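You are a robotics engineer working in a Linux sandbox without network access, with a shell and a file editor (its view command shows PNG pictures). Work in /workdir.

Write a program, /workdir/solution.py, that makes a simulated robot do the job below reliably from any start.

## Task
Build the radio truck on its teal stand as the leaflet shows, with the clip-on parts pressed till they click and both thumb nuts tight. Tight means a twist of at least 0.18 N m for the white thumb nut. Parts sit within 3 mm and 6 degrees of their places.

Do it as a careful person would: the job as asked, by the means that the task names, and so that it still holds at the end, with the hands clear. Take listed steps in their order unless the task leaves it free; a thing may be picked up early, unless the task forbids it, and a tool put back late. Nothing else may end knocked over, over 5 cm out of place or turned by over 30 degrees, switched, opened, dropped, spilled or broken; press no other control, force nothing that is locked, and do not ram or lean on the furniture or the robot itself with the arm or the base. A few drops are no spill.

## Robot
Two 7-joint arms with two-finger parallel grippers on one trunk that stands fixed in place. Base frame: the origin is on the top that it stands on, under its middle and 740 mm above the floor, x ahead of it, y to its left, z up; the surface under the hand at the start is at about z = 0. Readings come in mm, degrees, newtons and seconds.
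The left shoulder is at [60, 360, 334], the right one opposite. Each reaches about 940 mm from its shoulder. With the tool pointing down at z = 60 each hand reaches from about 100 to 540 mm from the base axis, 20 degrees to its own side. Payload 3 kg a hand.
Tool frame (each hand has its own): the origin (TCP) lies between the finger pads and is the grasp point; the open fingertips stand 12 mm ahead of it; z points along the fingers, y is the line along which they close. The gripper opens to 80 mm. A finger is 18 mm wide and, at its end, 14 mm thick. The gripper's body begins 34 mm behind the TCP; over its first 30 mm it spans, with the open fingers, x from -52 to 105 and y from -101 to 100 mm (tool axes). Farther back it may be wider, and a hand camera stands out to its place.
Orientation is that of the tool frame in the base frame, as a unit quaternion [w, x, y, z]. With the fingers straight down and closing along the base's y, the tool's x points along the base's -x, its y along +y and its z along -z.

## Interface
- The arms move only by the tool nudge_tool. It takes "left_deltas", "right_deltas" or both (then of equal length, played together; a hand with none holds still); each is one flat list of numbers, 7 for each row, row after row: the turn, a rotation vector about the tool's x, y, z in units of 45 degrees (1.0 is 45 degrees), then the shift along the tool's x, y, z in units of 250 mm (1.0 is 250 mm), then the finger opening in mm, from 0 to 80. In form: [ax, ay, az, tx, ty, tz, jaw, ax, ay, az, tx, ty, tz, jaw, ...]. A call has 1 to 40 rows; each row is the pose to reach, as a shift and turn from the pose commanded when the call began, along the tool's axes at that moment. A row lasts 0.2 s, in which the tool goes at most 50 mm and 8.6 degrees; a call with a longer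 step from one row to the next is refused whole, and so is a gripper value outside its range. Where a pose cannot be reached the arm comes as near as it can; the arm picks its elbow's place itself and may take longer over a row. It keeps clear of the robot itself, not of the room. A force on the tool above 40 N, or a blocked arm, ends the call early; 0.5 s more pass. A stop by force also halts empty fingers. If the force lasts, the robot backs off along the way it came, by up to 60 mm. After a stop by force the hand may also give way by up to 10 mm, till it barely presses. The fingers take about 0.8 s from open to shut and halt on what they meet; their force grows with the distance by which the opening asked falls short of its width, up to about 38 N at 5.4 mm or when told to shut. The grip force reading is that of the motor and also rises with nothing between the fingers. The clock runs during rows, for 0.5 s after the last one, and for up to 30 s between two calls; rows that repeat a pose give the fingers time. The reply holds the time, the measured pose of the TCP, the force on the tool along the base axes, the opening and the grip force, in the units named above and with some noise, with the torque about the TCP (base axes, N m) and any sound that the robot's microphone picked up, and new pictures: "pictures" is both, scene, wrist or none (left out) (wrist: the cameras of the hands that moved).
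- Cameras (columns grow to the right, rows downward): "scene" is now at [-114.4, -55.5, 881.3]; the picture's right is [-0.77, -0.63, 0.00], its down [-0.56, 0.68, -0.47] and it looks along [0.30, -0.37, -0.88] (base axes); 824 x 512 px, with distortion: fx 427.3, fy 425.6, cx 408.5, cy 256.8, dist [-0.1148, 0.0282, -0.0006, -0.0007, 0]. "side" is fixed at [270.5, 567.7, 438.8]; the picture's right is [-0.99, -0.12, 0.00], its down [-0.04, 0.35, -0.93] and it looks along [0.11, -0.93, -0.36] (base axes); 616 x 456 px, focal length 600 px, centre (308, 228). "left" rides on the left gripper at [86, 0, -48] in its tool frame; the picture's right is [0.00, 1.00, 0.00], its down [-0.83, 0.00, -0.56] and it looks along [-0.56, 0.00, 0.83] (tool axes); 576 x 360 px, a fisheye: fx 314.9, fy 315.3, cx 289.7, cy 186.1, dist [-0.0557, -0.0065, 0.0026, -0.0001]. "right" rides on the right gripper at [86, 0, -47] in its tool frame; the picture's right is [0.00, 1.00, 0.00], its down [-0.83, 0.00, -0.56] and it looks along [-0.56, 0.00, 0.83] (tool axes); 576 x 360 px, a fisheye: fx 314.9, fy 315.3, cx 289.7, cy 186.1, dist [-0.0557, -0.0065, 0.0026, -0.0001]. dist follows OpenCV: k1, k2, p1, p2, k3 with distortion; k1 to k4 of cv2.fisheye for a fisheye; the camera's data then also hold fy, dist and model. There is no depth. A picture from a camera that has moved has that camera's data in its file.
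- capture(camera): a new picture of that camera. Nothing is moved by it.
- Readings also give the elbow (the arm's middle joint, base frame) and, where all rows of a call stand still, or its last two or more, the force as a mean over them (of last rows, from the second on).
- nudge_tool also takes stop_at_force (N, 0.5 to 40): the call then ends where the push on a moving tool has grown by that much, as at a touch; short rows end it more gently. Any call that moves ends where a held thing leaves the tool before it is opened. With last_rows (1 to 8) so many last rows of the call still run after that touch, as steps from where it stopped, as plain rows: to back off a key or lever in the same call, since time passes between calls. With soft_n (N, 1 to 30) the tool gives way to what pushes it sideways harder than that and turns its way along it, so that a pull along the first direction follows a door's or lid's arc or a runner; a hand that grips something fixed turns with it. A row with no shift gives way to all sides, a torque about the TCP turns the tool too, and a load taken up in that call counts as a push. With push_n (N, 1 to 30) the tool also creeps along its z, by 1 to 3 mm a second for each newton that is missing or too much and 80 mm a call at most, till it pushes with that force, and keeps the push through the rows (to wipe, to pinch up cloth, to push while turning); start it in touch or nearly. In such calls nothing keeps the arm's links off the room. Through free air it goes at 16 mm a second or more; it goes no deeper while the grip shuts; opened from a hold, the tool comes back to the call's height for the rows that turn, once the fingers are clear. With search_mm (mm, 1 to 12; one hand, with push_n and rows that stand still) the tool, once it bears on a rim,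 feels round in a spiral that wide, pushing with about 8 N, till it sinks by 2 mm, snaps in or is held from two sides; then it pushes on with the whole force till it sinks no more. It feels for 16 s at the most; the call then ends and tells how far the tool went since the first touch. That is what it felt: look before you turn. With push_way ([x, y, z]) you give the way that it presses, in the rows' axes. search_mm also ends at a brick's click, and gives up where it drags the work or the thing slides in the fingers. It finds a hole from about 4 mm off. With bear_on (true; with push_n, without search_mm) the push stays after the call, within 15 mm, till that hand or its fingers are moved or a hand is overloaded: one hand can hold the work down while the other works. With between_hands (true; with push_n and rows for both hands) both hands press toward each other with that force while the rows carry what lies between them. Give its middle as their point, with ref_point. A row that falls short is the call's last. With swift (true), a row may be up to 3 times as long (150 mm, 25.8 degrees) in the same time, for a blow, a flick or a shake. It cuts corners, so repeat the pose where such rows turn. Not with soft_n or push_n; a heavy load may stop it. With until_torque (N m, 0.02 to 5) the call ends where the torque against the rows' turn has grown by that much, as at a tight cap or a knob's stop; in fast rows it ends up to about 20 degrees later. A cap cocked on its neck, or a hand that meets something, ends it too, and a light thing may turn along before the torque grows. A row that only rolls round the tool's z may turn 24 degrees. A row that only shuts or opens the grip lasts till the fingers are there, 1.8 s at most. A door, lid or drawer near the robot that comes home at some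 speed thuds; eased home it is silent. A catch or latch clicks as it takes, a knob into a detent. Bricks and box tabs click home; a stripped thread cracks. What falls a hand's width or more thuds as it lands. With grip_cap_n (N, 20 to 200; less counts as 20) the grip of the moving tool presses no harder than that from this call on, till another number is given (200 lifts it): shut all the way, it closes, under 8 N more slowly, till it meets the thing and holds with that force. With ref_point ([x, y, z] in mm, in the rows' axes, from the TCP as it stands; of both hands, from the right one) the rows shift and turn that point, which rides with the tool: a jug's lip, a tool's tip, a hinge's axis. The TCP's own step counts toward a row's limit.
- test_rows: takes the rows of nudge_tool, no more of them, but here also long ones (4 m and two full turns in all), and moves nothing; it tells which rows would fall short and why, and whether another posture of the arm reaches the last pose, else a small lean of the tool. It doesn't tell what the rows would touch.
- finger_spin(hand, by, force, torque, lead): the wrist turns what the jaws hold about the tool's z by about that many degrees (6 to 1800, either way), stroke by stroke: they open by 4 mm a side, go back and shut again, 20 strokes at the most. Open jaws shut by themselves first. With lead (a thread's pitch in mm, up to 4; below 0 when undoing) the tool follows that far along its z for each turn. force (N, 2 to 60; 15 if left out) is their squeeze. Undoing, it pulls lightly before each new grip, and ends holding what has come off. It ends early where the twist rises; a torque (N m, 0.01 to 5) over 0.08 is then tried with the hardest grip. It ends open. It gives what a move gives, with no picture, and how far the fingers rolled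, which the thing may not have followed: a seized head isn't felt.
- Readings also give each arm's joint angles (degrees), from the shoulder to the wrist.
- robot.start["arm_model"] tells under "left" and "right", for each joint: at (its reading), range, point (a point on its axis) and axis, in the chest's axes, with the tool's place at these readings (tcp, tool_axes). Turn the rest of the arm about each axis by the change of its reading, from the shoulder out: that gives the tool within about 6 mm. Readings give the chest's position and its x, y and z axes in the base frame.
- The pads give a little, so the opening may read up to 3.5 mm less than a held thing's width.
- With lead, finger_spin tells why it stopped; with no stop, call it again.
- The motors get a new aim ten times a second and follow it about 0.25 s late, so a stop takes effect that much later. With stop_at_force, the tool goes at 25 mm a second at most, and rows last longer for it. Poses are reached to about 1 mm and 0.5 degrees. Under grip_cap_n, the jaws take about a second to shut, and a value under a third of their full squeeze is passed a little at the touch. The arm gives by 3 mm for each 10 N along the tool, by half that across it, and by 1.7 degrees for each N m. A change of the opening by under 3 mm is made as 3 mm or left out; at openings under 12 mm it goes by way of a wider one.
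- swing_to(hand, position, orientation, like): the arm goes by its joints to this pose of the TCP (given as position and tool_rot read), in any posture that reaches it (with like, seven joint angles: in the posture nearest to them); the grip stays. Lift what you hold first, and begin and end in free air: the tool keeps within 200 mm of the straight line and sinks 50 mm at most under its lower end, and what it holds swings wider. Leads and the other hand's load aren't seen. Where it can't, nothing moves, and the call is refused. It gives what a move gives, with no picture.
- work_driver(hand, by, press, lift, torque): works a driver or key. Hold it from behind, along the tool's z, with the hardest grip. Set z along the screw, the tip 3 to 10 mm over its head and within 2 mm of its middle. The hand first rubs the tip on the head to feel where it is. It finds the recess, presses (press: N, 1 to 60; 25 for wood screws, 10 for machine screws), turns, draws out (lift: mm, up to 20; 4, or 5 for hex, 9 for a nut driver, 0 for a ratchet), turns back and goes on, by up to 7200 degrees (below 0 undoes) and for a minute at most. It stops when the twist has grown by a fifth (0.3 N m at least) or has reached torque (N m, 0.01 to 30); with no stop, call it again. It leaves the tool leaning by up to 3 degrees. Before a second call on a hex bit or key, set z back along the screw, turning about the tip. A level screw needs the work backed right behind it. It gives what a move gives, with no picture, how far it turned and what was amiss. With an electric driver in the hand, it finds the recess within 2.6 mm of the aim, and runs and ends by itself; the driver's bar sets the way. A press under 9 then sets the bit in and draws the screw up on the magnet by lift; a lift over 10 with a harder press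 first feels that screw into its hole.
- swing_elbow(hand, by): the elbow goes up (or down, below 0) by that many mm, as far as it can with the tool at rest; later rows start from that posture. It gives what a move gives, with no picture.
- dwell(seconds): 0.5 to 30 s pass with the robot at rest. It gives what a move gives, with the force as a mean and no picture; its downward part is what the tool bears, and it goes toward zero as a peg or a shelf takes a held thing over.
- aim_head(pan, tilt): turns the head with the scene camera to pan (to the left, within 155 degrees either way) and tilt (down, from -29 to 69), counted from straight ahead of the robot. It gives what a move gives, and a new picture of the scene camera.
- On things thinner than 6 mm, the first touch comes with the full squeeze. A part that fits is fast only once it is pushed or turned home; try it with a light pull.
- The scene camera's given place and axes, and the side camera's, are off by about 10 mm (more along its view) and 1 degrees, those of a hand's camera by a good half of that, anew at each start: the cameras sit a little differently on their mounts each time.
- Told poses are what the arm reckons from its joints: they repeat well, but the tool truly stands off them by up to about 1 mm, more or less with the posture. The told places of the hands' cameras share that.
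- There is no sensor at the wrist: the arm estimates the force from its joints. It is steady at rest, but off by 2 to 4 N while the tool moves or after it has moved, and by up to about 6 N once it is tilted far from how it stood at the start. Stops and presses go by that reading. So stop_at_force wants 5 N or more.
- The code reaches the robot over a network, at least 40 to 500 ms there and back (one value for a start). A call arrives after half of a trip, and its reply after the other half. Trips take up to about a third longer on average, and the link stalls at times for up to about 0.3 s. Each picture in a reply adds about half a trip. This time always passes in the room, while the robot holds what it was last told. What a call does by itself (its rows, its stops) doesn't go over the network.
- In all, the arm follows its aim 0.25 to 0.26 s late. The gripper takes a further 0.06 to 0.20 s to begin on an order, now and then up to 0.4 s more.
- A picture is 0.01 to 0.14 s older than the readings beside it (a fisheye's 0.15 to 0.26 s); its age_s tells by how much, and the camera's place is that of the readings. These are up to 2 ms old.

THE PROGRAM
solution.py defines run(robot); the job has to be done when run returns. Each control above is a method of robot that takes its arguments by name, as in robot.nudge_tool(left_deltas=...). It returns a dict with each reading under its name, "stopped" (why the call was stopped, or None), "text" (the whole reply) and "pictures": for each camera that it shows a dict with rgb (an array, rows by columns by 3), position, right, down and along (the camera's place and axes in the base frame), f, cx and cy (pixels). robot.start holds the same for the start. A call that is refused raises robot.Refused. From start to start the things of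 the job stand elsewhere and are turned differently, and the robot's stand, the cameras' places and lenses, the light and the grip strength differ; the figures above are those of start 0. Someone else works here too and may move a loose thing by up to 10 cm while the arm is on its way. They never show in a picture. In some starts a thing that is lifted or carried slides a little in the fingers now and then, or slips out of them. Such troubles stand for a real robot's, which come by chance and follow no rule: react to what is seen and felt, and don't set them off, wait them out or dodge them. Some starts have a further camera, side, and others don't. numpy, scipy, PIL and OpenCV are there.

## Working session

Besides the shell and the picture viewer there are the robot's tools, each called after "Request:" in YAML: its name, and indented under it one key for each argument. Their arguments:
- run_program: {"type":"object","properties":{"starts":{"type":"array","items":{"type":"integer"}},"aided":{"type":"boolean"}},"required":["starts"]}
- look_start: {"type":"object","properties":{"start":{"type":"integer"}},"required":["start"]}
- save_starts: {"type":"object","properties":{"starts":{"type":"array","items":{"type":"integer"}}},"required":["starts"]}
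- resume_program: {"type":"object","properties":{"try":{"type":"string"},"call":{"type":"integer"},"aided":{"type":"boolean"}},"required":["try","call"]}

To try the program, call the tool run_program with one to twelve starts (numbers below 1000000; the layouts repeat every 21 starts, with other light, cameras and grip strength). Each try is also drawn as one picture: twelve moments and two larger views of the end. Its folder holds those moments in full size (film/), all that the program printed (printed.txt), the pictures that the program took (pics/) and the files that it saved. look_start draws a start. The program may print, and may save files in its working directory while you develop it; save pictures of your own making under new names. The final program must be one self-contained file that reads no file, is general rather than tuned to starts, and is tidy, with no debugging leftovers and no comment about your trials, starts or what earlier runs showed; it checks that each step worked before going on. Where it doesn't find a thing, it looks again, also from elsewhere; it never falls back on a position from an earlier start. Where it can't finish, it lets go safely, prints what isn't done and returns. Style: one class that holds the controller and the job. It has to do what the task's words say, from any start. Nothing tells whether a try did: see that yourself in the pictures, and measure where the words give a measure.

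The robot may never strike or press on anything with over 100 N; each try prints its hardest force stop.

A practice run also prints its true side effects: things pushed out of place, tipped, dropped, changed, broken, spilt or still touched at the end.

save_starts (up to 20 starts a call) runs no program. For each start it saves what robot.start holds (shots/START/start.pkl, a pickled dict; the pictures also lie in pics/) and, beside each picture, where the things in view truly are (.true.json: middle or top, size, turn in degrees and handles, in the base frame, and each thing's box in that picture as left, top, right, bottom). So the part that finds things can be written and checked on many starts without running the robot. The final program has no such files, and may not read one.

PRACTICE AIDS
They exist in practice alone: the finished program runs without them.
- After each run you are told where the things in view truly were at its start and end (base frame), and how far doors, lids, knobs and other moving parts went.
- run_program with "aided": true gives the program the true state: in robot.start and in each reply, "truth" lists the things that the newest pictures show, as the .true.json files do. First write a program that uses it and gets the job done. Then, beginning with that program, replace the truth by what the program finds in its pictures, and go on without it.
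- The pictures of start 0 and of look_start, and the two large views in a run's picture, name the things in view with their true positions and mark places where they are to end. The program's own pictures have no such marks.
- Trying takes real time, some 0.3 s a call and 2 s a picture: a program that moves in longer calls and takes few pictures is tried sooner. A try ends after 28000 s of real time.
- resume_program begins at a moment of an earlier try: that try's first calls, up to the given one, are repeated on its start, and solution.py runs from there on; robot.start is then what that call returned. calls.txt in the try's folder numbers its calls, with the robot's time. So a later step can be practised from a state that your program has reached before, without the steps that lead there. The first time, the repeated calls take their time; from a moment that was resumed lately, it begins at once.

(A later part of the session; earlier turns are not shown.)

```bash
cd /workdir && cat src/45_grip.py src/60_plan.py
```

```text
# ---------------------------------------------------------------- ways to hold a part, and room for the hand

# Where the pads may pinch a part: the point between them, the heading of their line, its length and a cost.
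PINCHES = {
    "chassis": [((x, 0, 7), 0, 51.8, 0.1 + abs(x) / 120) for x in (0, -20, 20, -36, 36, -48, 48)],
    "motor": [((3, 3.4, 13), 0, 32.4, 0.2), ((-3, 3.4, 13), 0, 32.4, 0.2), ((0, 3.4, 8), 0, 32.4, 0.6)]
             + [((0, y, 13), 90, 16.8, abs(y - 1) / 15) for y in (1, -7, 8)],
    "battery": [((x, 0, 11), 0, 26.2, abs(x) / 40) for x in (0, -10, 10)] + [((10, 0, 5), 0, 26.2, 0.6)]
               + [((0, y, 11), 90, 45.2, 0.2 + y / 20) for y in (0, 7)],
    "receiver": [((0, 0, 10), 0, 31.6, 0), ((0, 0, 10), 90, 21.6, 0.1), ((0, 8, 11), 90, 21.6, 0.5)]
                + [((5, 0, z), 0, 31.6, 0.5) for z in (5, 11)],
    "geared axle": [((0, s * 43, 0), 90, 55.2, 0) for s in BOTH],
    "plain axle": [((0, 43, 0), 90, 55.2, 0)],
    "bumper": [((-4, 0, 7), 0, 57.6, 0.3), ((-10, 0, 7), 0, 57.6, 0.2), ((4, 0, 7), 0, 52, 0), ((-11, 0, 3), 0, 57.6, 0.6)]
              + [((-4.2, y, 7), 90, 24.3, 0.4) for y in (-17, 0, 17)],
    "bull bar": [((10, 0, 7), 0, 57.2, 0.2), ((-4, 0, 5), 0, 51.8, 0), ((12.8, 0, 22), 0, 39.2, 0.8)]
                + [((4.4, y, 5), 90, 24.8, 0.5) for y in (-17, 0, 17)],
    "body": [((x, 0, 10), 0, 55.4, abs(x - 10) / 120) for x in (10, -10, 30, -30)] + [((55, 0, 24), 0, 55.4, 0.4)],
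    "spare wheel": [((0, 0, 10), 0, 53.6, 0)],
    "nut": [((0, 0, 8), 0, 25.8, 0)],
    "roll bar": [((0, 0, z), 0, 50.6, cost) for z, cost in ((30, 0), (38, 0.1), (46, 0.3))] + [((0, 0, 5), 0, 53.6, 0.5)]
                + [((0, 18, 5), 90, 17.6, 1)],
    "seat": [((0, 0, 8), 0, 33.8, 0), ((-8, 0, 18), 0, 33.4, 0.6), ((0, 0, 7), 90, 25.8, 0.8)]
            + [((0, y, 7), 90, 25.8, 1) for y in (-11, 11)],
    "exhaust": [((0, 0, z), 0, 14, cost) for z, cost in ((17, 0), (23, 0.1), (10, 0.2))],
    "aerial": [((0, 0, 86), 0, 5.8, 0.2), ((0, 0, 11), 0, 13.8, 0), ((0, 0, 15), 0, 13.8, 0.3)],
    "cab": [((x, 0, z), 0, 53.6, cost) for x in (0, -8) for z, cost in ((28, 0), (36, 0.1))] + [((0, 0, 17), 90, 69.4, 0.8)],
    "beacon": [((0, 0, 8), 0, 14.6, 0), ((0, 0, 4), 0, 14.6, 0.6)],
}
# Parts that are held by a soft tyre, which gives by up to 20 mm in the grip.
AXLES = ("geared axle", "plain axle")
# Where the fingertips may press a part home: the point, the radius of a small top there, and the fingers' opening.
PRESSES = {
    "motor": [((0, 1, 19.6), 0, 0)], "receiver": [((0, 0, 16), 0, 0)],
    "bumper": [((-1, 0, 12), 0, 0)], "bull bar": [((12.8, 0, 37.8), 0, 0)], "roll bar": [((0, 0, 58.3), 0, 0)],
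    "seat": [((6, 0, 11.6), 0, 0)], "exhaust": [((0, 0, 41.9), 4, 0)], "aerial": [((0, 0, 91.2), 3, 0)],
    "cab": [((-14, 0, 48.3), 0, 0)], "beacon": [((0, 0, 15.4), 6, 0)],
}
# The gap on each side of the part, the margin round the fingers, and what so little room costs.
TAKING = ((8, 5, 0), (6, 3, 0.15), (4, 2, 0.5), (3, 1, 1.2))
LEAVING = ((4, 3, 0), (2.5, 2, 0.2), (2, 0, 1.0))
TOUCHING = ((0, 3, 0), (0, 1, 0.6))
STEEPEST = 75


def thinned(solids, spacing):
    shape = make_shape(solids, spacing)
    return np.vstack([shape.edges, thinned_points(shape.skin, spacing)])


FINGER = thinned(hand_solids(0)[2:4], 4.5)
PALM = thinned(hand_solids(0)[4:6] + hand_solids(0)[7:], 12)


def make_holds(shape, pinches):
    """The tool frames, in the part's frame, at which the hand can hold it, with their widths, costs and bearings."""
    holds = []
    for point, heading, width, cost in pinches:
        hand = make_hull(hand_solids(width + 2))
        hand.planes[hand.first[4]:, 3] -= 2
        for flip, lean in np.ndindex(2, 45):
            angle = (lean * 8 + 180) % 360 - 180
            for side, depth in [(side, depth) for side in (0, -4.5, 4.5) for depth in (4, 7, 9.5)]:
                frame = shift(*point) @ turn("z", heading + 180 * flip) @ DOWN @ turn("y", angle) @ shift(side, 0, -depth)
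                holds.append((frame, width, cost + abs(side) / 25 + (depth - 4) ** 2 / 70, heading * 90 + flip * 45 + lean, hand))
    frames, widths, costs, bearings, hands = zip(*holds)
    return Record(frames=np.array(frames), widths=np.array(widths), costs=np.array(costs), bearings=np.array(bearings),
                  hands=hands, shape=shape)


def touch_frames(presses):
    """The tool frames and openings with which the fingertips rest on these points: a small top under one, else their low edge."""
    frames, openings = [], []
    for point, radius, opening in presses:
        for yaw, lean in np.ndindex(2 if opening else 12, 9):
            angle = 9 * lean - 36
            tip = (0, 6, -12) if radius else (8.5 * np.sign(angle), 0, -12)
            frames.append(shift(z=radius * np.tan(np.radians(abs(angle)))) @ shift(*point) @ turn("z", yaw * (180 if opening else 30))
                          @ DOWN @ turn("y", angle) @ shift(*tip))
            openings.append(opening)
    return np.array(frames), np.array(openings, float)


def give(frame, force):
    """How far beyond the frame the tool has to aim to push down with that force; the arm is softest along the tool."""
    return 0.18 * force * ([0, 0, -1] - frame[2, 2] * frame[:3, 2])


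def peck_places():
    """Level shifts that cover the doubt about where the studs are, from the middle out and now and then back there."""
    def ring(radius, first, step):
        return [radius * turn("z", angle)[:3, 0] for angle in range(first, 360, step)]

    middle = [np.zeros(3)]
    return middle + ring(1.6, 0, 120) + middle + ring(1.6, 60, 120) + ring(2.8, 30, 60) + ring(3.2, 0, 60) + middle


def leans(shape, starts, pose):
    """Turns that leave a part, brought from one of the starts, short of the resting pose, into which it will then drop back."""
    found = {0: np.eye(4)}
    for axis in np.cross(starts[:, 2, :3], pose[2, :3]) if (starts[:, 2, :3] @ pose[2, :3]).max() < 0.8 else ():
        for angle in (12, 24, 36) if abs(unit(axis)[:2]).max() > 0.995 else ():
            ups = [pose[2, :3] @ twist(np.r_[0, 0, 0, unit(axis) * (angle + more)])[:3, :3] for more in (0, 10, 12)]
            if (np.diff(((shape.centre - shape.corners) @ np.transpose(ups)).max(0)) > 0).all():
                found[(*unit(axis).round(), angle)] = twist(np.r_[0, 0, 0, unit(axis) * angle])
    return list(found.values())


def hold_fits(holds, index):
    """Whether the shut hand touches the part with its pads alone."""
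    return depths(holds.hands[index], apply(inv(holds.frames[index]), holds.shape.skin)).min() > 0


def make_relief(things, fixtures, spots, slant=np.zeros(2)):
    """The height of the fixtures and of the (shape, frame) things over each mm of the table round the spots.

    Heights are taken along lines that lean by the slant (mm aside for each mm up)."""
    reach = 190 + 200 * abs(slant)
    low = spots.min(0) - reach
    size = ((spots.max(0) + reach - low) // 4 + 1).astype(int)
    origins = np.c_[low + 2 + 4 * np.mgrid[:size[0], :size[1]].reshape(2, -1).T + 400 * slant, np.full(size.prod(), 400)]
    heights = []
    for batch in np.array_split(origins, len(origins) // 5000 + 1):
        enter, leave = cast(fixtures, batch, -np.r_[slant, 1][None])
        heights.append(np.where((enter < leave) & (leave > 0), np.maximum(400 - enter, 0), 0).max(1))
    heights = np.kron(np.concatenate(heights).reshape(size), np.ones((4, 4))).astype(np.float32)
    for shape, frame in things:
        points = apply(frame, np.vstack([shape.skin, shape.edges]))
        cells = (points[:, :2] - points[:, 2:] * slant - low).astype(int)
        inside = ((cells >= 0) & (cells < heights.shape)).all(1)
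        np.maximum.at(heights, tuple(cells[inside].T), points[inside, 2])
    return Record(low=low, slant=slant, widened={0: cv2.morphologyEx(heights, cv2.MORPH_CLOSE, np.ones((3, 3)))})


def headroom(relief, frames, points, margin):
    """For each frame, how high its lowest points stay over all that lies within the margin of them."""
    if margin not in relief.widened:
        kernel = cv2.getStructuringElement(cv2.MORPH_ELLIPSE, (2 * margin + 1,) * 2)
        relief.widened[margin] = cv2.dilate(relief.widened[0], kernel)
    shear = shift(*-relief.low)[:3]
    shear[:2, 2] = -relief.slant
    points, rooms = np.c_[points, np.ones(len(points))].T.astype(np.float32), []
    for batch in np.array_split((shear @ frames).astype(np.float32), len(frames) // 200 + 1):
        x, y, z = batch.transpose(1, 0, 2) @ points
        rooms.append((z - relief.widened[margin][x.astype(np.int32), y.astype(np.int32)]).min(1))
    return np.concatenate(rooms)


def tilt_costs(rows, lean):
    """From the z rows of tool frames, what it costs that the tool leans; inf where that is by more than lean,
    where its fingers would not close level, or where it would touch the table."""
    tilts = np.degrees(np.arccos(np.clip(-rows[..., 2], -1, 1)))
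    lowest = (rows @ np.array([(-9, 0, 12, 1), (9, 0, 12, 1), (92, 0, -43, 1), (-53, 0, -40, 1)]).T).min(-1)
    return np.where((tilts < lean) & (abs(rows[..., 1]) < 0.45) & (lowest > 0.9), (tilts / 50) ** 2, np.inf)


def least_costs(holds, frames, costs, lean):
    """For each hold, the least that it can cost at one of the part's frames."""
    order = np.argsort(np.broadcast_to(costs, len(frames)))
    chosen = order[np.unique(frames[order, 2].round(3) + 0.0, axis=0, return_index=True)[1]]
    return (tilt_costs(frames[chosen, 2] @ holds.frames, lean) + np.broadcast_to(costs, len(frames))[chosen]).min(1)


def room_costs(relief, frames, widths, levels, lean=STEEPEST):
    """For a hand let down from above to each frame: what its room costs (inf if it has none), and the gap to open by."""
    size, widths = frames.shape[:-2], np.broadcast_to(widths, frames.shape[:-2]).ravel()
    frames = frames.reshape(-1, 4, 4)
    costs, gaps = np.full(len(frames), np.inf), np.zeros(len(frames))
    tilts = tilt_costs(frames[:, 2], lean)
    chosen = np.flatnonzero(np.isfinite(tilts))
    for gap, margin, cost in levels:
        gaps[chosen] = np.minimum(gap, 39.8 - widths[chosen] / 2)
        aside = (widths[chosen] / 2 + gaps[chosen])[:, None, None] * (shift(y=1) - np.eye(4))
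        room = np.minimum(*(headroom(relief, frames[chosen] @ (np.eye(4) + s * aside), FINGER * [1, s, 1], margin) for s in BOTH))
        costs[chosen[room > 0.9]] = cost + np.maximum(0, 2.5 - room[room > 0.9]) / 6
        chosen = chosen[room <= 0.9]
    chosen = np.flatnonzero(np.isfinite(costs))
    room = headroom(relief, frames[chosen], PALM, 8)
    costs[chosen] += np.where(room > 3, np.maximum(0, 12 - room) / 18, np.inf)
    return (costs + tilts).reshape(size), gaps.reshape(size)

    # ------------------------------------------------------------ planning a move

    def approach(self, arm, frames, costs, load=None, neighbour=PARK, slant=np.zeros(2)):
        """The best way down to one of the tool frames: its index, cost, lowest posture and hovering posture; or None."""
        low, high = self.gauge(arm, None, True, neighbour), self.gauge(arm, load, False, neighbour)
        distances = norm((frames[:, :3, 3] - 207 * frames[:, :3, 2])[:, :2] - arm.chain.points[0, :2], axis=1)
        for failed, frame in self.failures:
            alike = (norm(frames[:, :3, 3] - frame[:3, 3], axis=1) < 25) & ((frames * frame)[:, :3, :3].sum((1, 2)) > 2.8)
            costs = costs + 1.2 * alike * (failed is arm)
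        chosen = np.flatnonzero(np.isfinite(costs) & (distances < 850))
        chosen = chosen[np.argsort(costs[chosen] + strain(distances[chosen]))[:24]]
        if len(chosen) == 0:
            return None
        joints, extra = self.postures(arm, frames[chosen], low)
        extra += costs[chosen, None]
        for goal, style in np.argwhere(np.isfinite(extra))[np.argsort(extra[np.isfinite(extra)])[:8]]:
            way = [shift(*rise * slant, rise) @ frames[chosen[goal]] for rise in range(15, 250, 15)]
            line, miss = follow(arm.chain, joints[goal, style], way)
            fine, (room, robot) = np.cumprod((miss < 0.5) & (np.minimum(*low(line)) > 6)), high(line)
            hovers = np.flatnonzero(fine * (room > 12) * (robot > min(5, robot[0] - 2)) * (np.arange(len(line)) > 2))
            if len(hovers):
                hover = line[hovers[(np.minimum(robot, 25) - np.arange(len(line)))[hovers].argmax()]]
                return Record(index=chosen[goal], goal=frames[chosen[goal]], cost=extra[goal, style], slant=slant,
                              posture=joints[goal, style], hover=hover)
        return None

    def plan(self, part, starts, targets, things, lean=STEEPEST, arms=None):
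        """The cheapest way for an arm to take the part from one of the starts to one of the targets, or None.

        starts and targets are each frames and their costs; at the target the tool leans by at most lean."""
        holds, best = self.holds[part.kind], None
        bounds = holds.costs + least_costs(holds, *starts, STEEPEST) + least_costs(holds, *targets, lean)
        if np.isinf(bounds.min()):
            return None
        middles = [(frames @ np.r_[part.shape.middle, 1])[:, :2] for frames in (starts[0], targets[0])]
        spans = [np.vstack([each - part.shape.radius, each + part.shape.radius]) for each in middles]
        there = make_relief(things, self.fixtures, spans[1])
        cornered = depths(self.mounts, np.c_[middles[0], np.full(len(starts[0]), 90)]).min(1).max() < 70
        for slant in np.array([(0, 0), (0, 0.8), (0, -0.8), (0.8, 0)])[:4 if cornered else 1]:
            around = make_relief(things, self.fixtures, spans[0], slant)
            for bearing in dict.fromkeys(holds.bearings[np.argsort(bounds)[:np.isfinite(bounds).sum()]]):
                group = np.flatnonzero((holds.bearings == bearing) & np.isfinite(bounds))
                if best and bounds[group].min() > best.cost - 0.4:
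                    break
                taking, gaps = room_costs(around, starts[0][:, None] @ holds.frames[group], holds.widths[group], TAKING)
                taking += np.reshape(starts[1], (-1, 1))
                possible = np.isfinite(taking.min(0))
                group, taking, gaps = group[possible], taking[:, possible], gaps[:, possible]
                leaving, slacks = room_costs(there, targets[0][:, None] @ holds.frames[group], holds.widths[group], LEAVING, lean)
                leaving += np.reshape(targets[1], (-1, 1))
                costs = holds.costs[group] + taking.min(0) + leaving.min(0)
                chosen = next((i for i in np.argsort(costs) if np.isfinite(costs[i]) and hold_fits(holds, group[i])), None)
                for arm in arms or self.arms if chosen is not None and not (best and costs[chosen] > best.cost - 0.2) else ():
                    index, hold = group[chosen], holds.frames[group[chosen]]
                    pick = self.approach(arm, starts[0] @ hold, taking[:, chosen], (part.shape, inv(hold)), slant=slant)
                    place = pick and self.approach(arm, targets[0] @ hold, leaving[:, chosen], (part.shape, inv(hold)))
                    if place and not (best and holds.costs[index] + pick.cost + place.cost > best.cost):
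                        best = Record(arm=arm, cost=holds.costs[index] + pick.cost + place.cost, pick=pick, place=place,
                                      start=starts[0][pick.index], target=targets[0][place.index], hold=hold,
                                      width=holds.widths[index], gap=gaps[pick.index, chosen], slack=slacks[place.index, chosen])
            if best:
                break
        return best

    def seat_frame(self, part):
        carrier = part.carrier
        return (carrier.frame if carrier.state == "fitted" else self.seat_frame(carrier)) @ part.seat

    def things_then(self, part):
        """What else will stand about when the part's turn comes."""
        waiting = [each for each in self.parts[:part.step] if each.state != "fitted"]
        return self.things(part, *waiting) + [(each.shape, self.seat_frame(each)) for each in waiting]

    def plan_fitting(self, part, starts=None):
        """The plan that takes the part straight to its seat when its turn comes, from where it lies or from one of the starts."""
        symmetries, seat = part.shape.symmetries, self.seat_frame(part)
        arms = [self.arms[int(seat[1, 3] < self.stand.frame[1, 3])]] if part.kind in OUTBOARD else self.arms
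        lean = 2 if part.kind == "nut" else 66 if part.kind in CLIPPED else 26
        return self.plan(part, starts or (part.frame @ symmetries, 0), (seat @ symmetries, 0), self.things_then(part), lean, arms)

    def free_spots(self, part, pose, shunned=None):
        """Frames at which the part could rest in this pose on the best free spots of the table, and their costs."""
        x, y = self.stand.frame[:2, 3]
        things = self.things(part) + [(each.shape, self.seat_frame(each)) for each in self.parts if each.state != "fitted"]
        spots = np.mgrid[130:x + 170:15, max(self.wall + 80, y - 480):self.border - 30:15].reshape(2, -1).T
        relief = make_relief(things, self.fixtures, spots)
        low, tall = (cv2.distanceTransform((relief.widened[0] < height).astype(np.uint8), cv2.DIST_L2, 3) for height in (2, 44))
        turns = spins("z", 12) @ pose
        points = thinned_points(part.shape.skin, 8) @ turns[:, :3, :3].transpose(0, 2, 1) + turns[:, None, :3, 3]
        cells = (spots[:, None, None] + points[..., :2] - relief.low).astype(int)
        room, high = low[cells[..., 0], cells[..., 1]].min(2), points[..., 2].max() > 44
        costs = np.where(room > 9, 2 * np.maximum(0, 1 - room / (70 if high else 35)) ** 2, np.inf)
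        costs += (np.maximum(0, 1 - tall[tuple((spots - relief.low).astype(int).T)] / 125)
                  + norm(spots - part.frame[:2, 3], axis=1) / 1500)[:, None]
        if shunned:
            costs[norm(spots - apply(shunned.frame, shunned.shape.middle)[:2], axis=1) < (140 if high else 80)] = np.inf
        left, right = (strain(norm(spots - arm.chain.points[0, :2], axis=1)) for arm in self.arms)
        free, chosen = costs.min(1), []
        for strains in [left + right, left, left + right, right] * 3:
            if np.isfinite(free.min()):
                chosen.append((free + 2 * strains).argmin())
                free[norm(spots - spots[chosen[-1]], axis=1) < 60] = np.inf
        pairs = [(spot, yaw) for spot in chosen for yaw in range(12) if costs[spot, yaw] < costs[spot].min() + 1]
        return (np.reshape([shift(*spots[spot]) @ turns[yaw] for spot, yaw in pairs], (-1, 4, 4)),
                np.array([costs[pair] for pair in pairs]))

    def plan_setting(self, part, starts, frames, costs, things):
        """The plan that sets the part down at one of the frames; one that is being turned over may be let go leaning."""
        turns = leans(part.shape, starts[0], frames[0])
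        targets = np.concatenate([frames @ each for each in turns])
        targets[:, 2, 3] = -(targets[:, 2, :3] @ part.shape.corners.T).min(1)
        extra = [apart(each, np.eye(4))[1] / 15 for each in turns]
        plan = self.plan(part, starts, (targets, np.add.outer(extra, costs).ravel()), things)
        if plan:
            plan.rest = frames[plan.place.index % len(frames)]
        return plan

    def plan_shift(self, part, shunned=None):
        """A plan that puts the part on a free spot, turned if need be, from where its way is easier; or None.

        Its "after" is the cost of the move that would follow: to its seat, or else to a handier pose."""
        here, things = (part.frame @ part.shape.symmetries, 0), self.things(part)
        poses = [template.pose for template in part.shape.templates]
        now = max(range(len(poses)), key=lambda index: (here[0][:, 2, :3] @ poses[index][2, :3]).max())
        quarters = [index for index, pose in enumerate(poses) if abs(pose[2, 0]) > 0.95 and poses[now][2, 2] < -0.3]
        spots = {index: self.free_spots(part, poses[index], shunned) for index in {now, 0, *quarters}}

        def onward(starts, goal):
            if goal is None:
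                return self.plan_fitting(part, starts)
            return self.plan_setting(part, starts, spots[goal][0][::2], spots[goal][1][::2] + 2, self.things_then(part))

        routes = [(now, None)] * (part.kind in UNSTEADY) + [(0, None), (now, None)]
        routes += [(index, goal) for index in [now] * (now != 0) + quarters for goal in (None, 0)] + [(now, index) for index in quarters]
        for index, goal in dict.fromkeys(routes):
            frames, costs = spots[index]
            for _ in range(4 if len(spots[goal or 0][0]) else 0):
                after = len(frames) and index == now and onward((frames, costs), goal)
                chosen = [after.pick.index] if after else np.arange(len(frames) * (index != now))
                plan = len(chosen) and self.plan_setting(part, here, frames[chosen], costs[chosen], things)
                if not (plan or after):
                    break
                after = after or onward((plan.rest[None], 0), goal)
                if plan and after:
                    plan.after = after.cost - costs[chosen[0]] * (index == now)
                    return plan
                rest = norm(frames[:, :2, 3] - (plan.rest if plan else frames[chosen[0]])[:2, 3], axis=1) > 40
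                frames, costs = frames[rest], costs[rest]
        plan = shunned and len(spots[now][0]) and self.plan_setting(part, here, *spots[now], things)
        if plan:
            plan.after = 20
        return plan or None

    def blocker(self, part):
        """A loose part that leaves the hand too little room at this one, or None."""
        here = part.frame @ part.shape.symmetries, 0
        tree, gaps = cKDTree(apply(part.frame, part.shape.skin)[:, :2]), []
        others = [each for each in self.parts if each.state == "loose" and each is not part]
        for each in others:
            points = apply(each.frame, each.shape.skin)
            gaps.append((tree.query(points[:, :2])[0] / np.where(points[:, 2] > 42, 130, 45)).min())
        near = [others[index] for index in np.argsort(gaps) if gaps[index] < 1]
        if not self.plan(part, here, (here[0], 0), self.things(part, *near)):
            return None
        return next((each for each in near if self.plan(part, here, (here[0], 0), self.things(part, each))), near[0] if near else None)

    def truck_distance(self, part):
        """How far the part lies from the outline of the finished truck."""
        points = abs(apply(inv(self.stand.frame) @ part.frame, part.shape.skin)[:, :2]) - [128, 54]
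        return norm(np.maximum(points, 0), axis=1).min()
```

```bash
cd /workdir && cat src/70_handle.py src/80_job.py src/55_find.py
```

```text
    # ------------------------------------------------------------ taking and leaving parts

    def still_fits(self, part, plan, goal):
        """Whether the planned way down still serves if it leads to this goal."""
        change = max(np.divide(apart(plan.pick.goal, goal), (4, 12)))
        relief = make_relief(self.things(part), self.fixtures, goal[None, :2, 3], plan.pick.slant)
        return change < 1 or (change < 3 and np.isfinite(room_costs(relief, goal, plan.width, [(plan.gap, 1, 0)])[0]))

    def take(self, part, plan):
        """Looks at the part again, grips it as planned and lifts it. Tells whether it hangs in the hand."""
        arm, opening = plan.arm, plan.width + 2 * plan.gap
        part.frame = plan.start
        if not self.hover(arm, plan.pick):
            return False
        arm.jaw = opening
        for height, options in ((40, {}), (0, {"stop_at_force": 12})):
            if not self.check_place(part, [self.look(arm)]):
                return False
            goal = part.frame @ plan.hold
            if not self.still_fits(part, plan, goal):
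                self.note("replan", apart(plan.pick.goal, goal))
                return False
            if not self.glide(arm, shift(*height * arm.slant, height) @ goal, rest=2, **options):
                return self.shun(arm, plan.pick)
        width = self.set_jaw(arm, 0)
        miss = untwist(inv(goal) @ self.tool(arm))
        self.note("shut", width, plan.width, self.state[arm.name + "_grasp_force"], miss)
        if not -2 < plan.width - width < (24 if part.kind in AXLES else 4):
            self.set_jaw(arm, opening)
            part.views = []
            self.check_place(part, self.look_closely(part))
            return self.shun(arm, plan.pick)
        part.grip, part.width = plan.hold @ twist(miss * [1, 0, 1, 0, 1, 0]), plan.width
        part.state, part.home, part.squeezed, arm.load = "held", False, width, part
        part.marks = imprint(self.look(arm), part.shape, arm.aim @ inv(part.grip), self.truck())
        plan.pick.goal = self.draw_out(arm) @ goal
        plan.start = plan.pick.goal @ inv(plan.hold)
        self.retreat(arm)
        return True

    def draw_out(self, arm):
        """If the part just gripped lies on the table under the truck, draws it out by the shortest way. Gives that shift."""
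        part, spot = arm.load, arm.aim[None, :2, 3]
        points = apply(inv(part.grip), thinned_points(part.shape.skin, 4))
        steps = np.array([shift(x, y, 2) for x in range(-72, 73, 6) for y in range(-72, 73, 6)])
        if apply(arm.aim, points)[:, 2].min() < 10:
            spots, finger = np.vstack([spot - part.shape.radius, spot + part.shape.radius]), FINGER + [0, part.width / 2, 0]
            under = headroom(make_relief(self.truck(), self.easel, spots), steps @ arm.aim, points, 3) < -1
            if under[len(steps) // 2]:
                points = np.vstack([points, finger, finger * [1, -1, 1]])
                hemmed = headroom(make_relief(self.things(), self.fixtures, spots), steps @ arm.aim, points, 3) < -1
                step = steps[np.argmin(norm(steps[:, :2, 3], axis=1) + 200 * under + 30 * hemmed)]
                self.note("draw out", step[:2, 3])
                self.glide(arm, shift(z=2) @ arm.aim)
                self.glide(arm, shift(*step[:2, 3]) @ arm.aim, pace=8, stop_at_force=12)
        return shift(*arm.aim[:2, 3] - spot[0])

    def let_go(self, arm, slack, state, frame):
        part, arm.load = arm.load, None
        part.frame, part.state, part.views = frame, state, []
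        for opening in np.r_[np.arange(self.state[arm.name + "_gripper_width"] + 6, part.width + 1, 4), part.width + 2 * slack]:
            self.set_jaw(arm, opening)
        self.retreat(arm)

    def set_down(self, arm, goal, slack, frame):
        """Lowers the held part till it bears on the table, at the goal at the latest, and leaves it there."""
        self.glide(arm, shift(*25 * arm.slant, 25) @ goal, stop_at_force=20)
        self.glide(arm, shift(z=-0.5) @ goal, rest=2, stop_at_force=9)
        self.let_go(arm, slack, "loose", frame)

    def put_back(self, plan):
        """Returns the held part to where it was taken from or, if no way leads there, puts it down."""
        arm = plan.arm
        self.note("put back")
        if any(self.hover(arm, plan.pick) for _ in range(3)):
            return self.set_down(arm, plan.pick.goal, plan.gap, plan.start)
        return self.put_down(arm)

    def put_down(self, arm):
        """Leaves the held part on whatever lies under the hand."""
        frame, arm.top = arm.aim @ inv(arm.load.grip), arm.aim[2, 3]
        self.glide(arm, shift(z=-apply(frame, arm.load.shape.corners)[:, 2].min()) @ arm.aim, pace=10, stop_at_force=8)
        self.let_go(arm, 4, "lost", arm.aim @ inv(arm.load.grip))

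    def carry(self, plan):
        """Brings the held part over its planned place and gives a picture from there; puts it back if that fails or it has slid far."""
        arm, part = plan.arm, plan.arm.load
        if self.hover(arm, plan.place):
            view = self.check_grip(arm)
            distance, angle = apart(part.grip, plan.hold)
            if distance < 8 and angle < 12 and (part.kind in AXLES or abs(view.opening - part.squeezed) < 2.5):
                return view
        self.shun(arm, plan.pick)
        return self.put_back(plan)

    def move(self, part, plan):
        if self.take(part, plan) and self.carry(plan):
            self.set_down(plan.arm, plan.target @ part.grip, plan.slack, plan.rest)

    # ------------------------------------------------------------ the job

    def shift_aside(self, part, better_than=np.inf, shunned=None):
        """Moves the part to a better spot, or else one that blocks it. Tells whether anything was tried."""
        plan = self.plan_shift(part, shunned)
        if plan is None:
            other = better_than == np.inf and not shunned and self.blocker(part)
            return bool(other) and self.shift_aside(other, shunned=part)
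        if plan.after > better_than:
            return False
        self.note("shift", part.kind, plan.arm.name, plan.cost, plan.after, plan.rest[:2, 3])
        self.attempt(self.move, part, plan)
        return True

    def ready(self, part):
        """Shifts parts till this one can go straight to its seat, and gives the plan for that, or None."""
        for _ in range(6):
            if part.state != "loose":
                break
            plan = self.plan_fitting(part)
            if (plan and plan.cost < 2.6) or not self.shift_aside(part, plan.cost - 0.8 if plan else np.inf):
                return plan
        return None

    def clear_site(self):
        """Moves away the parts that the truck would cover or hem in."""
        for part in sorted(self.parts[1:], key=lambda each: each.state == "loose" and -apply(each.frame, each.shape.corners)[:, 2].max()):
            for _ in range(4):
                if part.state != "loose" or self.truck_distance(part) > 110:
                    break
                plan = self.plan_fitting(part) if self.truck_distance(part) > (70 if part.kind == "aerial" else 12) else None
                if plan and plan.cost < 3:
                    break
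                before = part.frame
                if not self.shift_aside(part, plan.cost - 0.8 if plan else np.inf) or apart(before, part.frame)[0] > 30:
                    break

    def choose_twin(self, part):
        """Of two like parts that are still to be fitted, makes the handier one the part."""
        twin = next((each for each in self.parts[part.step + 1:] if each.kind == part.kind), None)
        if twin and twin.state == part.state == "loose":
            costs = []
            for _ in range(2):
                costs.append(sum(plan.cost if plan else 6 for plan in map(self.plan_fitting, (part, twin))))
                if len(costs) == 1 or costs[1] > costs[0]:
                    part.frame, part.views, twin.frame, twin.views = twin.frame, twin.views, part.frame, part.views

    def attempt(self, action, *arguments):
        """Carries an action out, and then looks for the parts that have slipped or gone missing on the way."""
        known = [part for part in self.parts if part.state != "lost"]
        try:
            action(*arguments)
        except InterruptedError as slip:
            print(slip)
        for part in known:
            if part.state == "lost":
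                self.seek(part)

    def advance(self, part):
        """Does what is next for a part that is not yet home."""
        if part.state == "lost":
            return self.seek(part)
        if part.state == "fitted":
            return self.retighten(part) if part.kind == "nut" else self.thumb(part)
        self.choose_twin(part)
        plan = self.ready(part)
        if plan:
            self.note("==", part.kind, plan.arm.name, plan.cost, untwist(plan.hold @ inv(DOWN)).round().astype(int).tolist(),
                      plan.gap, plan.slack, [int(np.degrees(np.arccos(-way.goal[2, 2]))) for way in (plan.pick, plan.place)])
            views, before = self.preview(part, plan), self.parts[:part.step]
            for each in before if part.kind == "body" and views else ():
                if each.kind in AXLES + ("battery",):
                    self.inspect(each, views)
            if all(each.home for each in before) and self.take(part, plan):
                self.deliver(part, plan, views)
        elif part.state == "loose":
            self.note("no plan", part.kind, part.frame[:3, 3], part.frame[2, :3])
            views = self.look_closely(part)
            self.check_place(part, views)
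            self.review(views)

    def assemble(self):
        """Fits the parts in the leaflet's order, till all are home or one has failed too often."""
        for part in iter(lambda: next((each for each in self.parts if not each.home), None), None):
            part.tries += 3 if part.state == "lost" else 1
            if part.tries > 12:
                break
            self.attempt(self.advance, part)

    def prepare(self):
        """Finds the parts and clears the site. Tells whether there is a stand to build on."""
        if not self.find_stand():
            return False
        self.take_stock()
        for part in self.parts:
            if part.state == "lost":
                self.seek(part)
        self.clear_site()
        return True

    def build(self):
        try:
            if self.prepare():
                self.assemble()
        finally:
            self.finish()

    def finish(self):
        """Puts down what is still held, takes the hands clear and says what is not done."""
        for arm in self.arms:
            if arm.load:
                self.attempt(self.put_down, arm)
            self.park(arm)
        missing = [kind for step, (kind, _, _) in enumerate(STEPS) if step >= len(self.parts) or not self.parts[step].home]
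        print("Not fitted: " + ", ".join(missing) if missing else "The truck is built.")


def run(robot):
    TruckBuilder(robot).build()

    # ------------------------------------------------------------ keeping track of the parts

    def open_table(self, chart, border):
        points = np.dstack([chart.grid, np.full(chart.seen.shape, 5)])
        free = depths(self.easel, points.reshape(-1, 3)).min(1).reshape(chart.seen.shape) > 0
        return free & (points[..., 1] > self.wall - 10) & (points[..., 1] < border)

    def doubt(self, kind, frame, earlier):
        """How much speaks against a find: it reaches into the leaflet, has been looked for there in vain, or the earlier
        pictures show it there already although no such part lay there."""
        shape = self.kit[kind]
        middle = apply(frame, shape.middle)
        if (depths(self.easel, apply(frame, shape.skin[::3])).min(1) < -4).mean() > 0.15:
            return 1
        if any(each == kind and norm(apply(place, shape.middle) - middle) < 4
               and min(apart(place, turned)[1] for turned in frame @ shape.symmetries) < 15 for each, place in self.phantoms):
            return 0.5
        if any(each is shape and norm(apply(place, shape.middle) - middle) < 25 for each, place in self.first_places):
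            return 0
        return max(0, support(best_views(earlier, middle, 4), shape, frame, self.first_places)[0] - 0.12) * 2

    def assign(self, chart, views, border, tumbled, earlier=()):
        """Gives the lost parts the places at which the chart shows them."""
        kinds, allowed = [part.kind for part in self.parts if part.state == "lost"], self.open_table(chart, border)
        for kind, frame, merit in find_parts(chart, views, self.kit, kinds, self.things(), allowed, tumbled,
                                             lambda kind, frame: self.doubt(kind, frame, earlier)):
            part = next(part for part in self.parts if part.kind == kind and part.state == "lost")
            if tumbled or merit < 0.8:
                self.note("found", kind, merit, apply(frame, part.shape.middle), frame[2, :3])
            part.frame, part.state = frame, "loose"
            part.views = best_views(views, apply(frame, part.shape.middle), 5)

    def take_stock(self):
        """Finds the wall, the leaflets and the parts."""
        views = self.look_round()
        x, y = self.stand.frame[:2, 3]
        chart = make_map(views, (-30, y - 620), (x + 340, y + 470))
        self.set_room(find_wall(chart, y - 450) or self.wall, find_easels(chart, x + 150) or [(x + 170, -1500, 1500)], self.border)
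        for step, (kind, carrier, place) in enumerate(STEPS):
            carrier = next(part for part in self.parts + [self.stand] if part.kind == carrier)
            self.parts.append(Record(kind=kind, shape=self.kit[kind], carrier=carrier, seat=shift(*place), step=step,
                                     state="lost", home=False, frame=None, tries=0))
        self.assign(chart, views, self.border - 15, False)
        self.first_views, self.first_places = views, self.things()

    def seek(self, part):
        """Looks for a lost part round where it was last seen, then all over the table. Tells whether it was found."""
        if part.frame is not None and part.carrier.state == "fitted" and apart(part.frame, self.seat_frame(part))[0] < 90:
            self.inspect(part, [])
        x, y = self.stand.frame[:2, 3]
        whole = np.array([-30, self.wall - 60]), np.array([x + 340, self.border + 220])
        areas = [(*whole, 340), (*whole, 260)]
        if part.frame is not None:
            middle = apply(part.frame, part.shape.middle)[:2]
            areas.insert(0, (middle - 125 - part.shape.radius, middle + 125 + part.shape.radius, 250))
        for low, high, distance in areas:
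            if part.state != "lost":
                break
            cells, views = self.table_cells(low, high), []
            wanted = np.full(len(cells), 3.5)
            for arm in self.by_reach((low + high) / 2):
                if np.maximum(wanted, 0).sum() > 0.3 * len(cells):
                    views += self.survey(arm, cells, wanted, distance)
            self.review(views)
            self.assign(make_map(views, low, high, self.truck()), views, self.border + 220, True,
                        self.first_views if distance != 260 and part.frame is not None else ())
            self.note("seek", part.kind, len(views), [each.kind for each in self.parts if each.state == "lost"])
        return part.state != "lost"

    def review(self, views):
        """Counts those loose parts as lost that the pictures should show and do not."""
        for part in self.parts:
            near = part.state == "loose" and best_views(views, apply(part.frame, part.shape.middle), 4)
            if near and support(near, part.shape, part.frame, self.things(part))[1] > 60:
                merit = merit_of(near, part.shape, settle(near, part.shape, part.frame, self.things(part)), self.things(part))
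                if merit < 0.5:
                    self.note("review", part.kind, merit)
                if merit < 0.28:
                    part.state = "lost"

    def check_place(self, part, views):
        """Refits a loose part to new pictures. Tells whether it still lies about where it was thought to; else it is lost."""
        others = self.things(part)
        if support(views, part.shape, part.frame, others)[1] < 15:
            return True
        frame = pin_down(views, part.shape, part.frame, others, 6, 0.04)
        merit = merit_of(views, part.shape, frame, others)
        if merit_of(part.views, part.shape, frame, others) > merit_of(part.views, part.shape, part.frame, others) - 0.25:
            views = part.views[-6:] + views
            frame = pin_down(views, part.shape, frame, others, 1.5, 0.02)
        self.note("place", part.kind, merit, untwist(inv(part.frame) @ frame), len(views))
        if merit < 0.4:
            part.state = "lost"
            self.phantoms.append((part.kind, part.frame))
            return False
        part.frame, part.views = min(frame @ part.shape.symmetries, key=lambda each: apart(each, part.frame)[1]), views
        return True

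    def check_grip(self, arm, knocked=False):
        """Takes a picture, and follows the held part if it has slid in the fingers, by its weight or by a knock."""
        part, view = arm.load, self.look(arm)
        slide = track(view, part.marks, 30 if knocked else 5, self.truck())
        if not np.allclose(slide, np.eye(4)):
            self.note("SLID", untwist(slide)[[0, 2, 4]])
        part.grip = part.grip @ inv(slide)
        part.marks = imprint(view, part.shape, view.tool @ inv(part.grip), self.truck())
        view.blockers.append((part.shape, view.tool @ inv(part.grip)))
        return view

    def locate(self, part, views):
        """The part's seat as the pictures show it, by its carrier and all that is clipped to that."""
        carrier = part.carrier
        group = [carrier] + [each for each in self.parts if each.home and each.carrier is carrier and each.kind in CLIPPED]
        members = [(each.shape, each.seat if each is not carrier else np.eye(4)) for each in group]
        frame = fit(views, members, carrier.frame, (1.5, 1.5, 0.7, 0.3, 0.3, 0.7), others=self.things(*group))
        self.note("carrier", untwist(inv(carrier.frame) @ frame), support(views, carrier.shape, frame, self.things(carrier)))
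        return frame @ part.seat

    def tipped(self, part, seat, view):
        """Whether the picture shows the truck tipped over the stand's edge toward the held part's seat."""
        correction, scores = seat @ inv(self.seat_frame(part)), []
        view.blockers.append((part.shape, view.tool @ inv(part.grip)))
        angles = np.array([angle for angle in np.arange(-7.5, 8, 0.5) if angle * part.seat[0, 3] >= 0])
        for angle in angles:
            edge = self.stand.frame @ shift(42 * np.sign(angle), 0, 33)
            truck = [(shape, correction @ edge @ turn("y", angle) @ inv(edge) @ frame) for shape, frame in self.truck()]
            scores.append(sum(np.prod(support([view], *member, truck[:index] + truck[index + 1:], 0.4))
                              for index, member in enumerate(truck)))
        self.note("tipped", np.round(scores[::2]).astype(int).tolist())
        return np.max(scores, where=abs(angles) > 1.7, initial=0) > 1.2 * np.max(scores, where=abs(angles) < 1.2, initial=0) + 10

    def inspect(self, part, views):
        """Makes sure that a part is on its seat, from more sides if these pictures leave doubt.

        If it is not, it counts as loose where it is seen, or as lost."""
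        others, slack = self.things(part), 8 if part.kind == "nut" else 5.5 if part.kind in CLIPPED else 4
        for closely in (False, True):
            views = self.look_closely(part) if closely else views
            if not views:
                continue
            seat = self.locate(part, views)
            frame, merit = find_near(views, part.shape, seat, others)
            out = depths(part.shape, apply(inv(seat) @ frame, part.shape.corners)).min(1).max()
            self.note("inspect", part.kind, out, merit, untwist(inv(seat) @ frame))
            if out < slack and merit > (0.3 if closely else 0.4):
                part.frame, part.state = self.seat_frame(part), "fitted"
                part.home = part.home or part.kind not in CLIPPED + ("nut",)
                return
            part.frame, part.state, part.views = frame, "loose" if merit > 0.45 else "lost", views
        part.home = False
```

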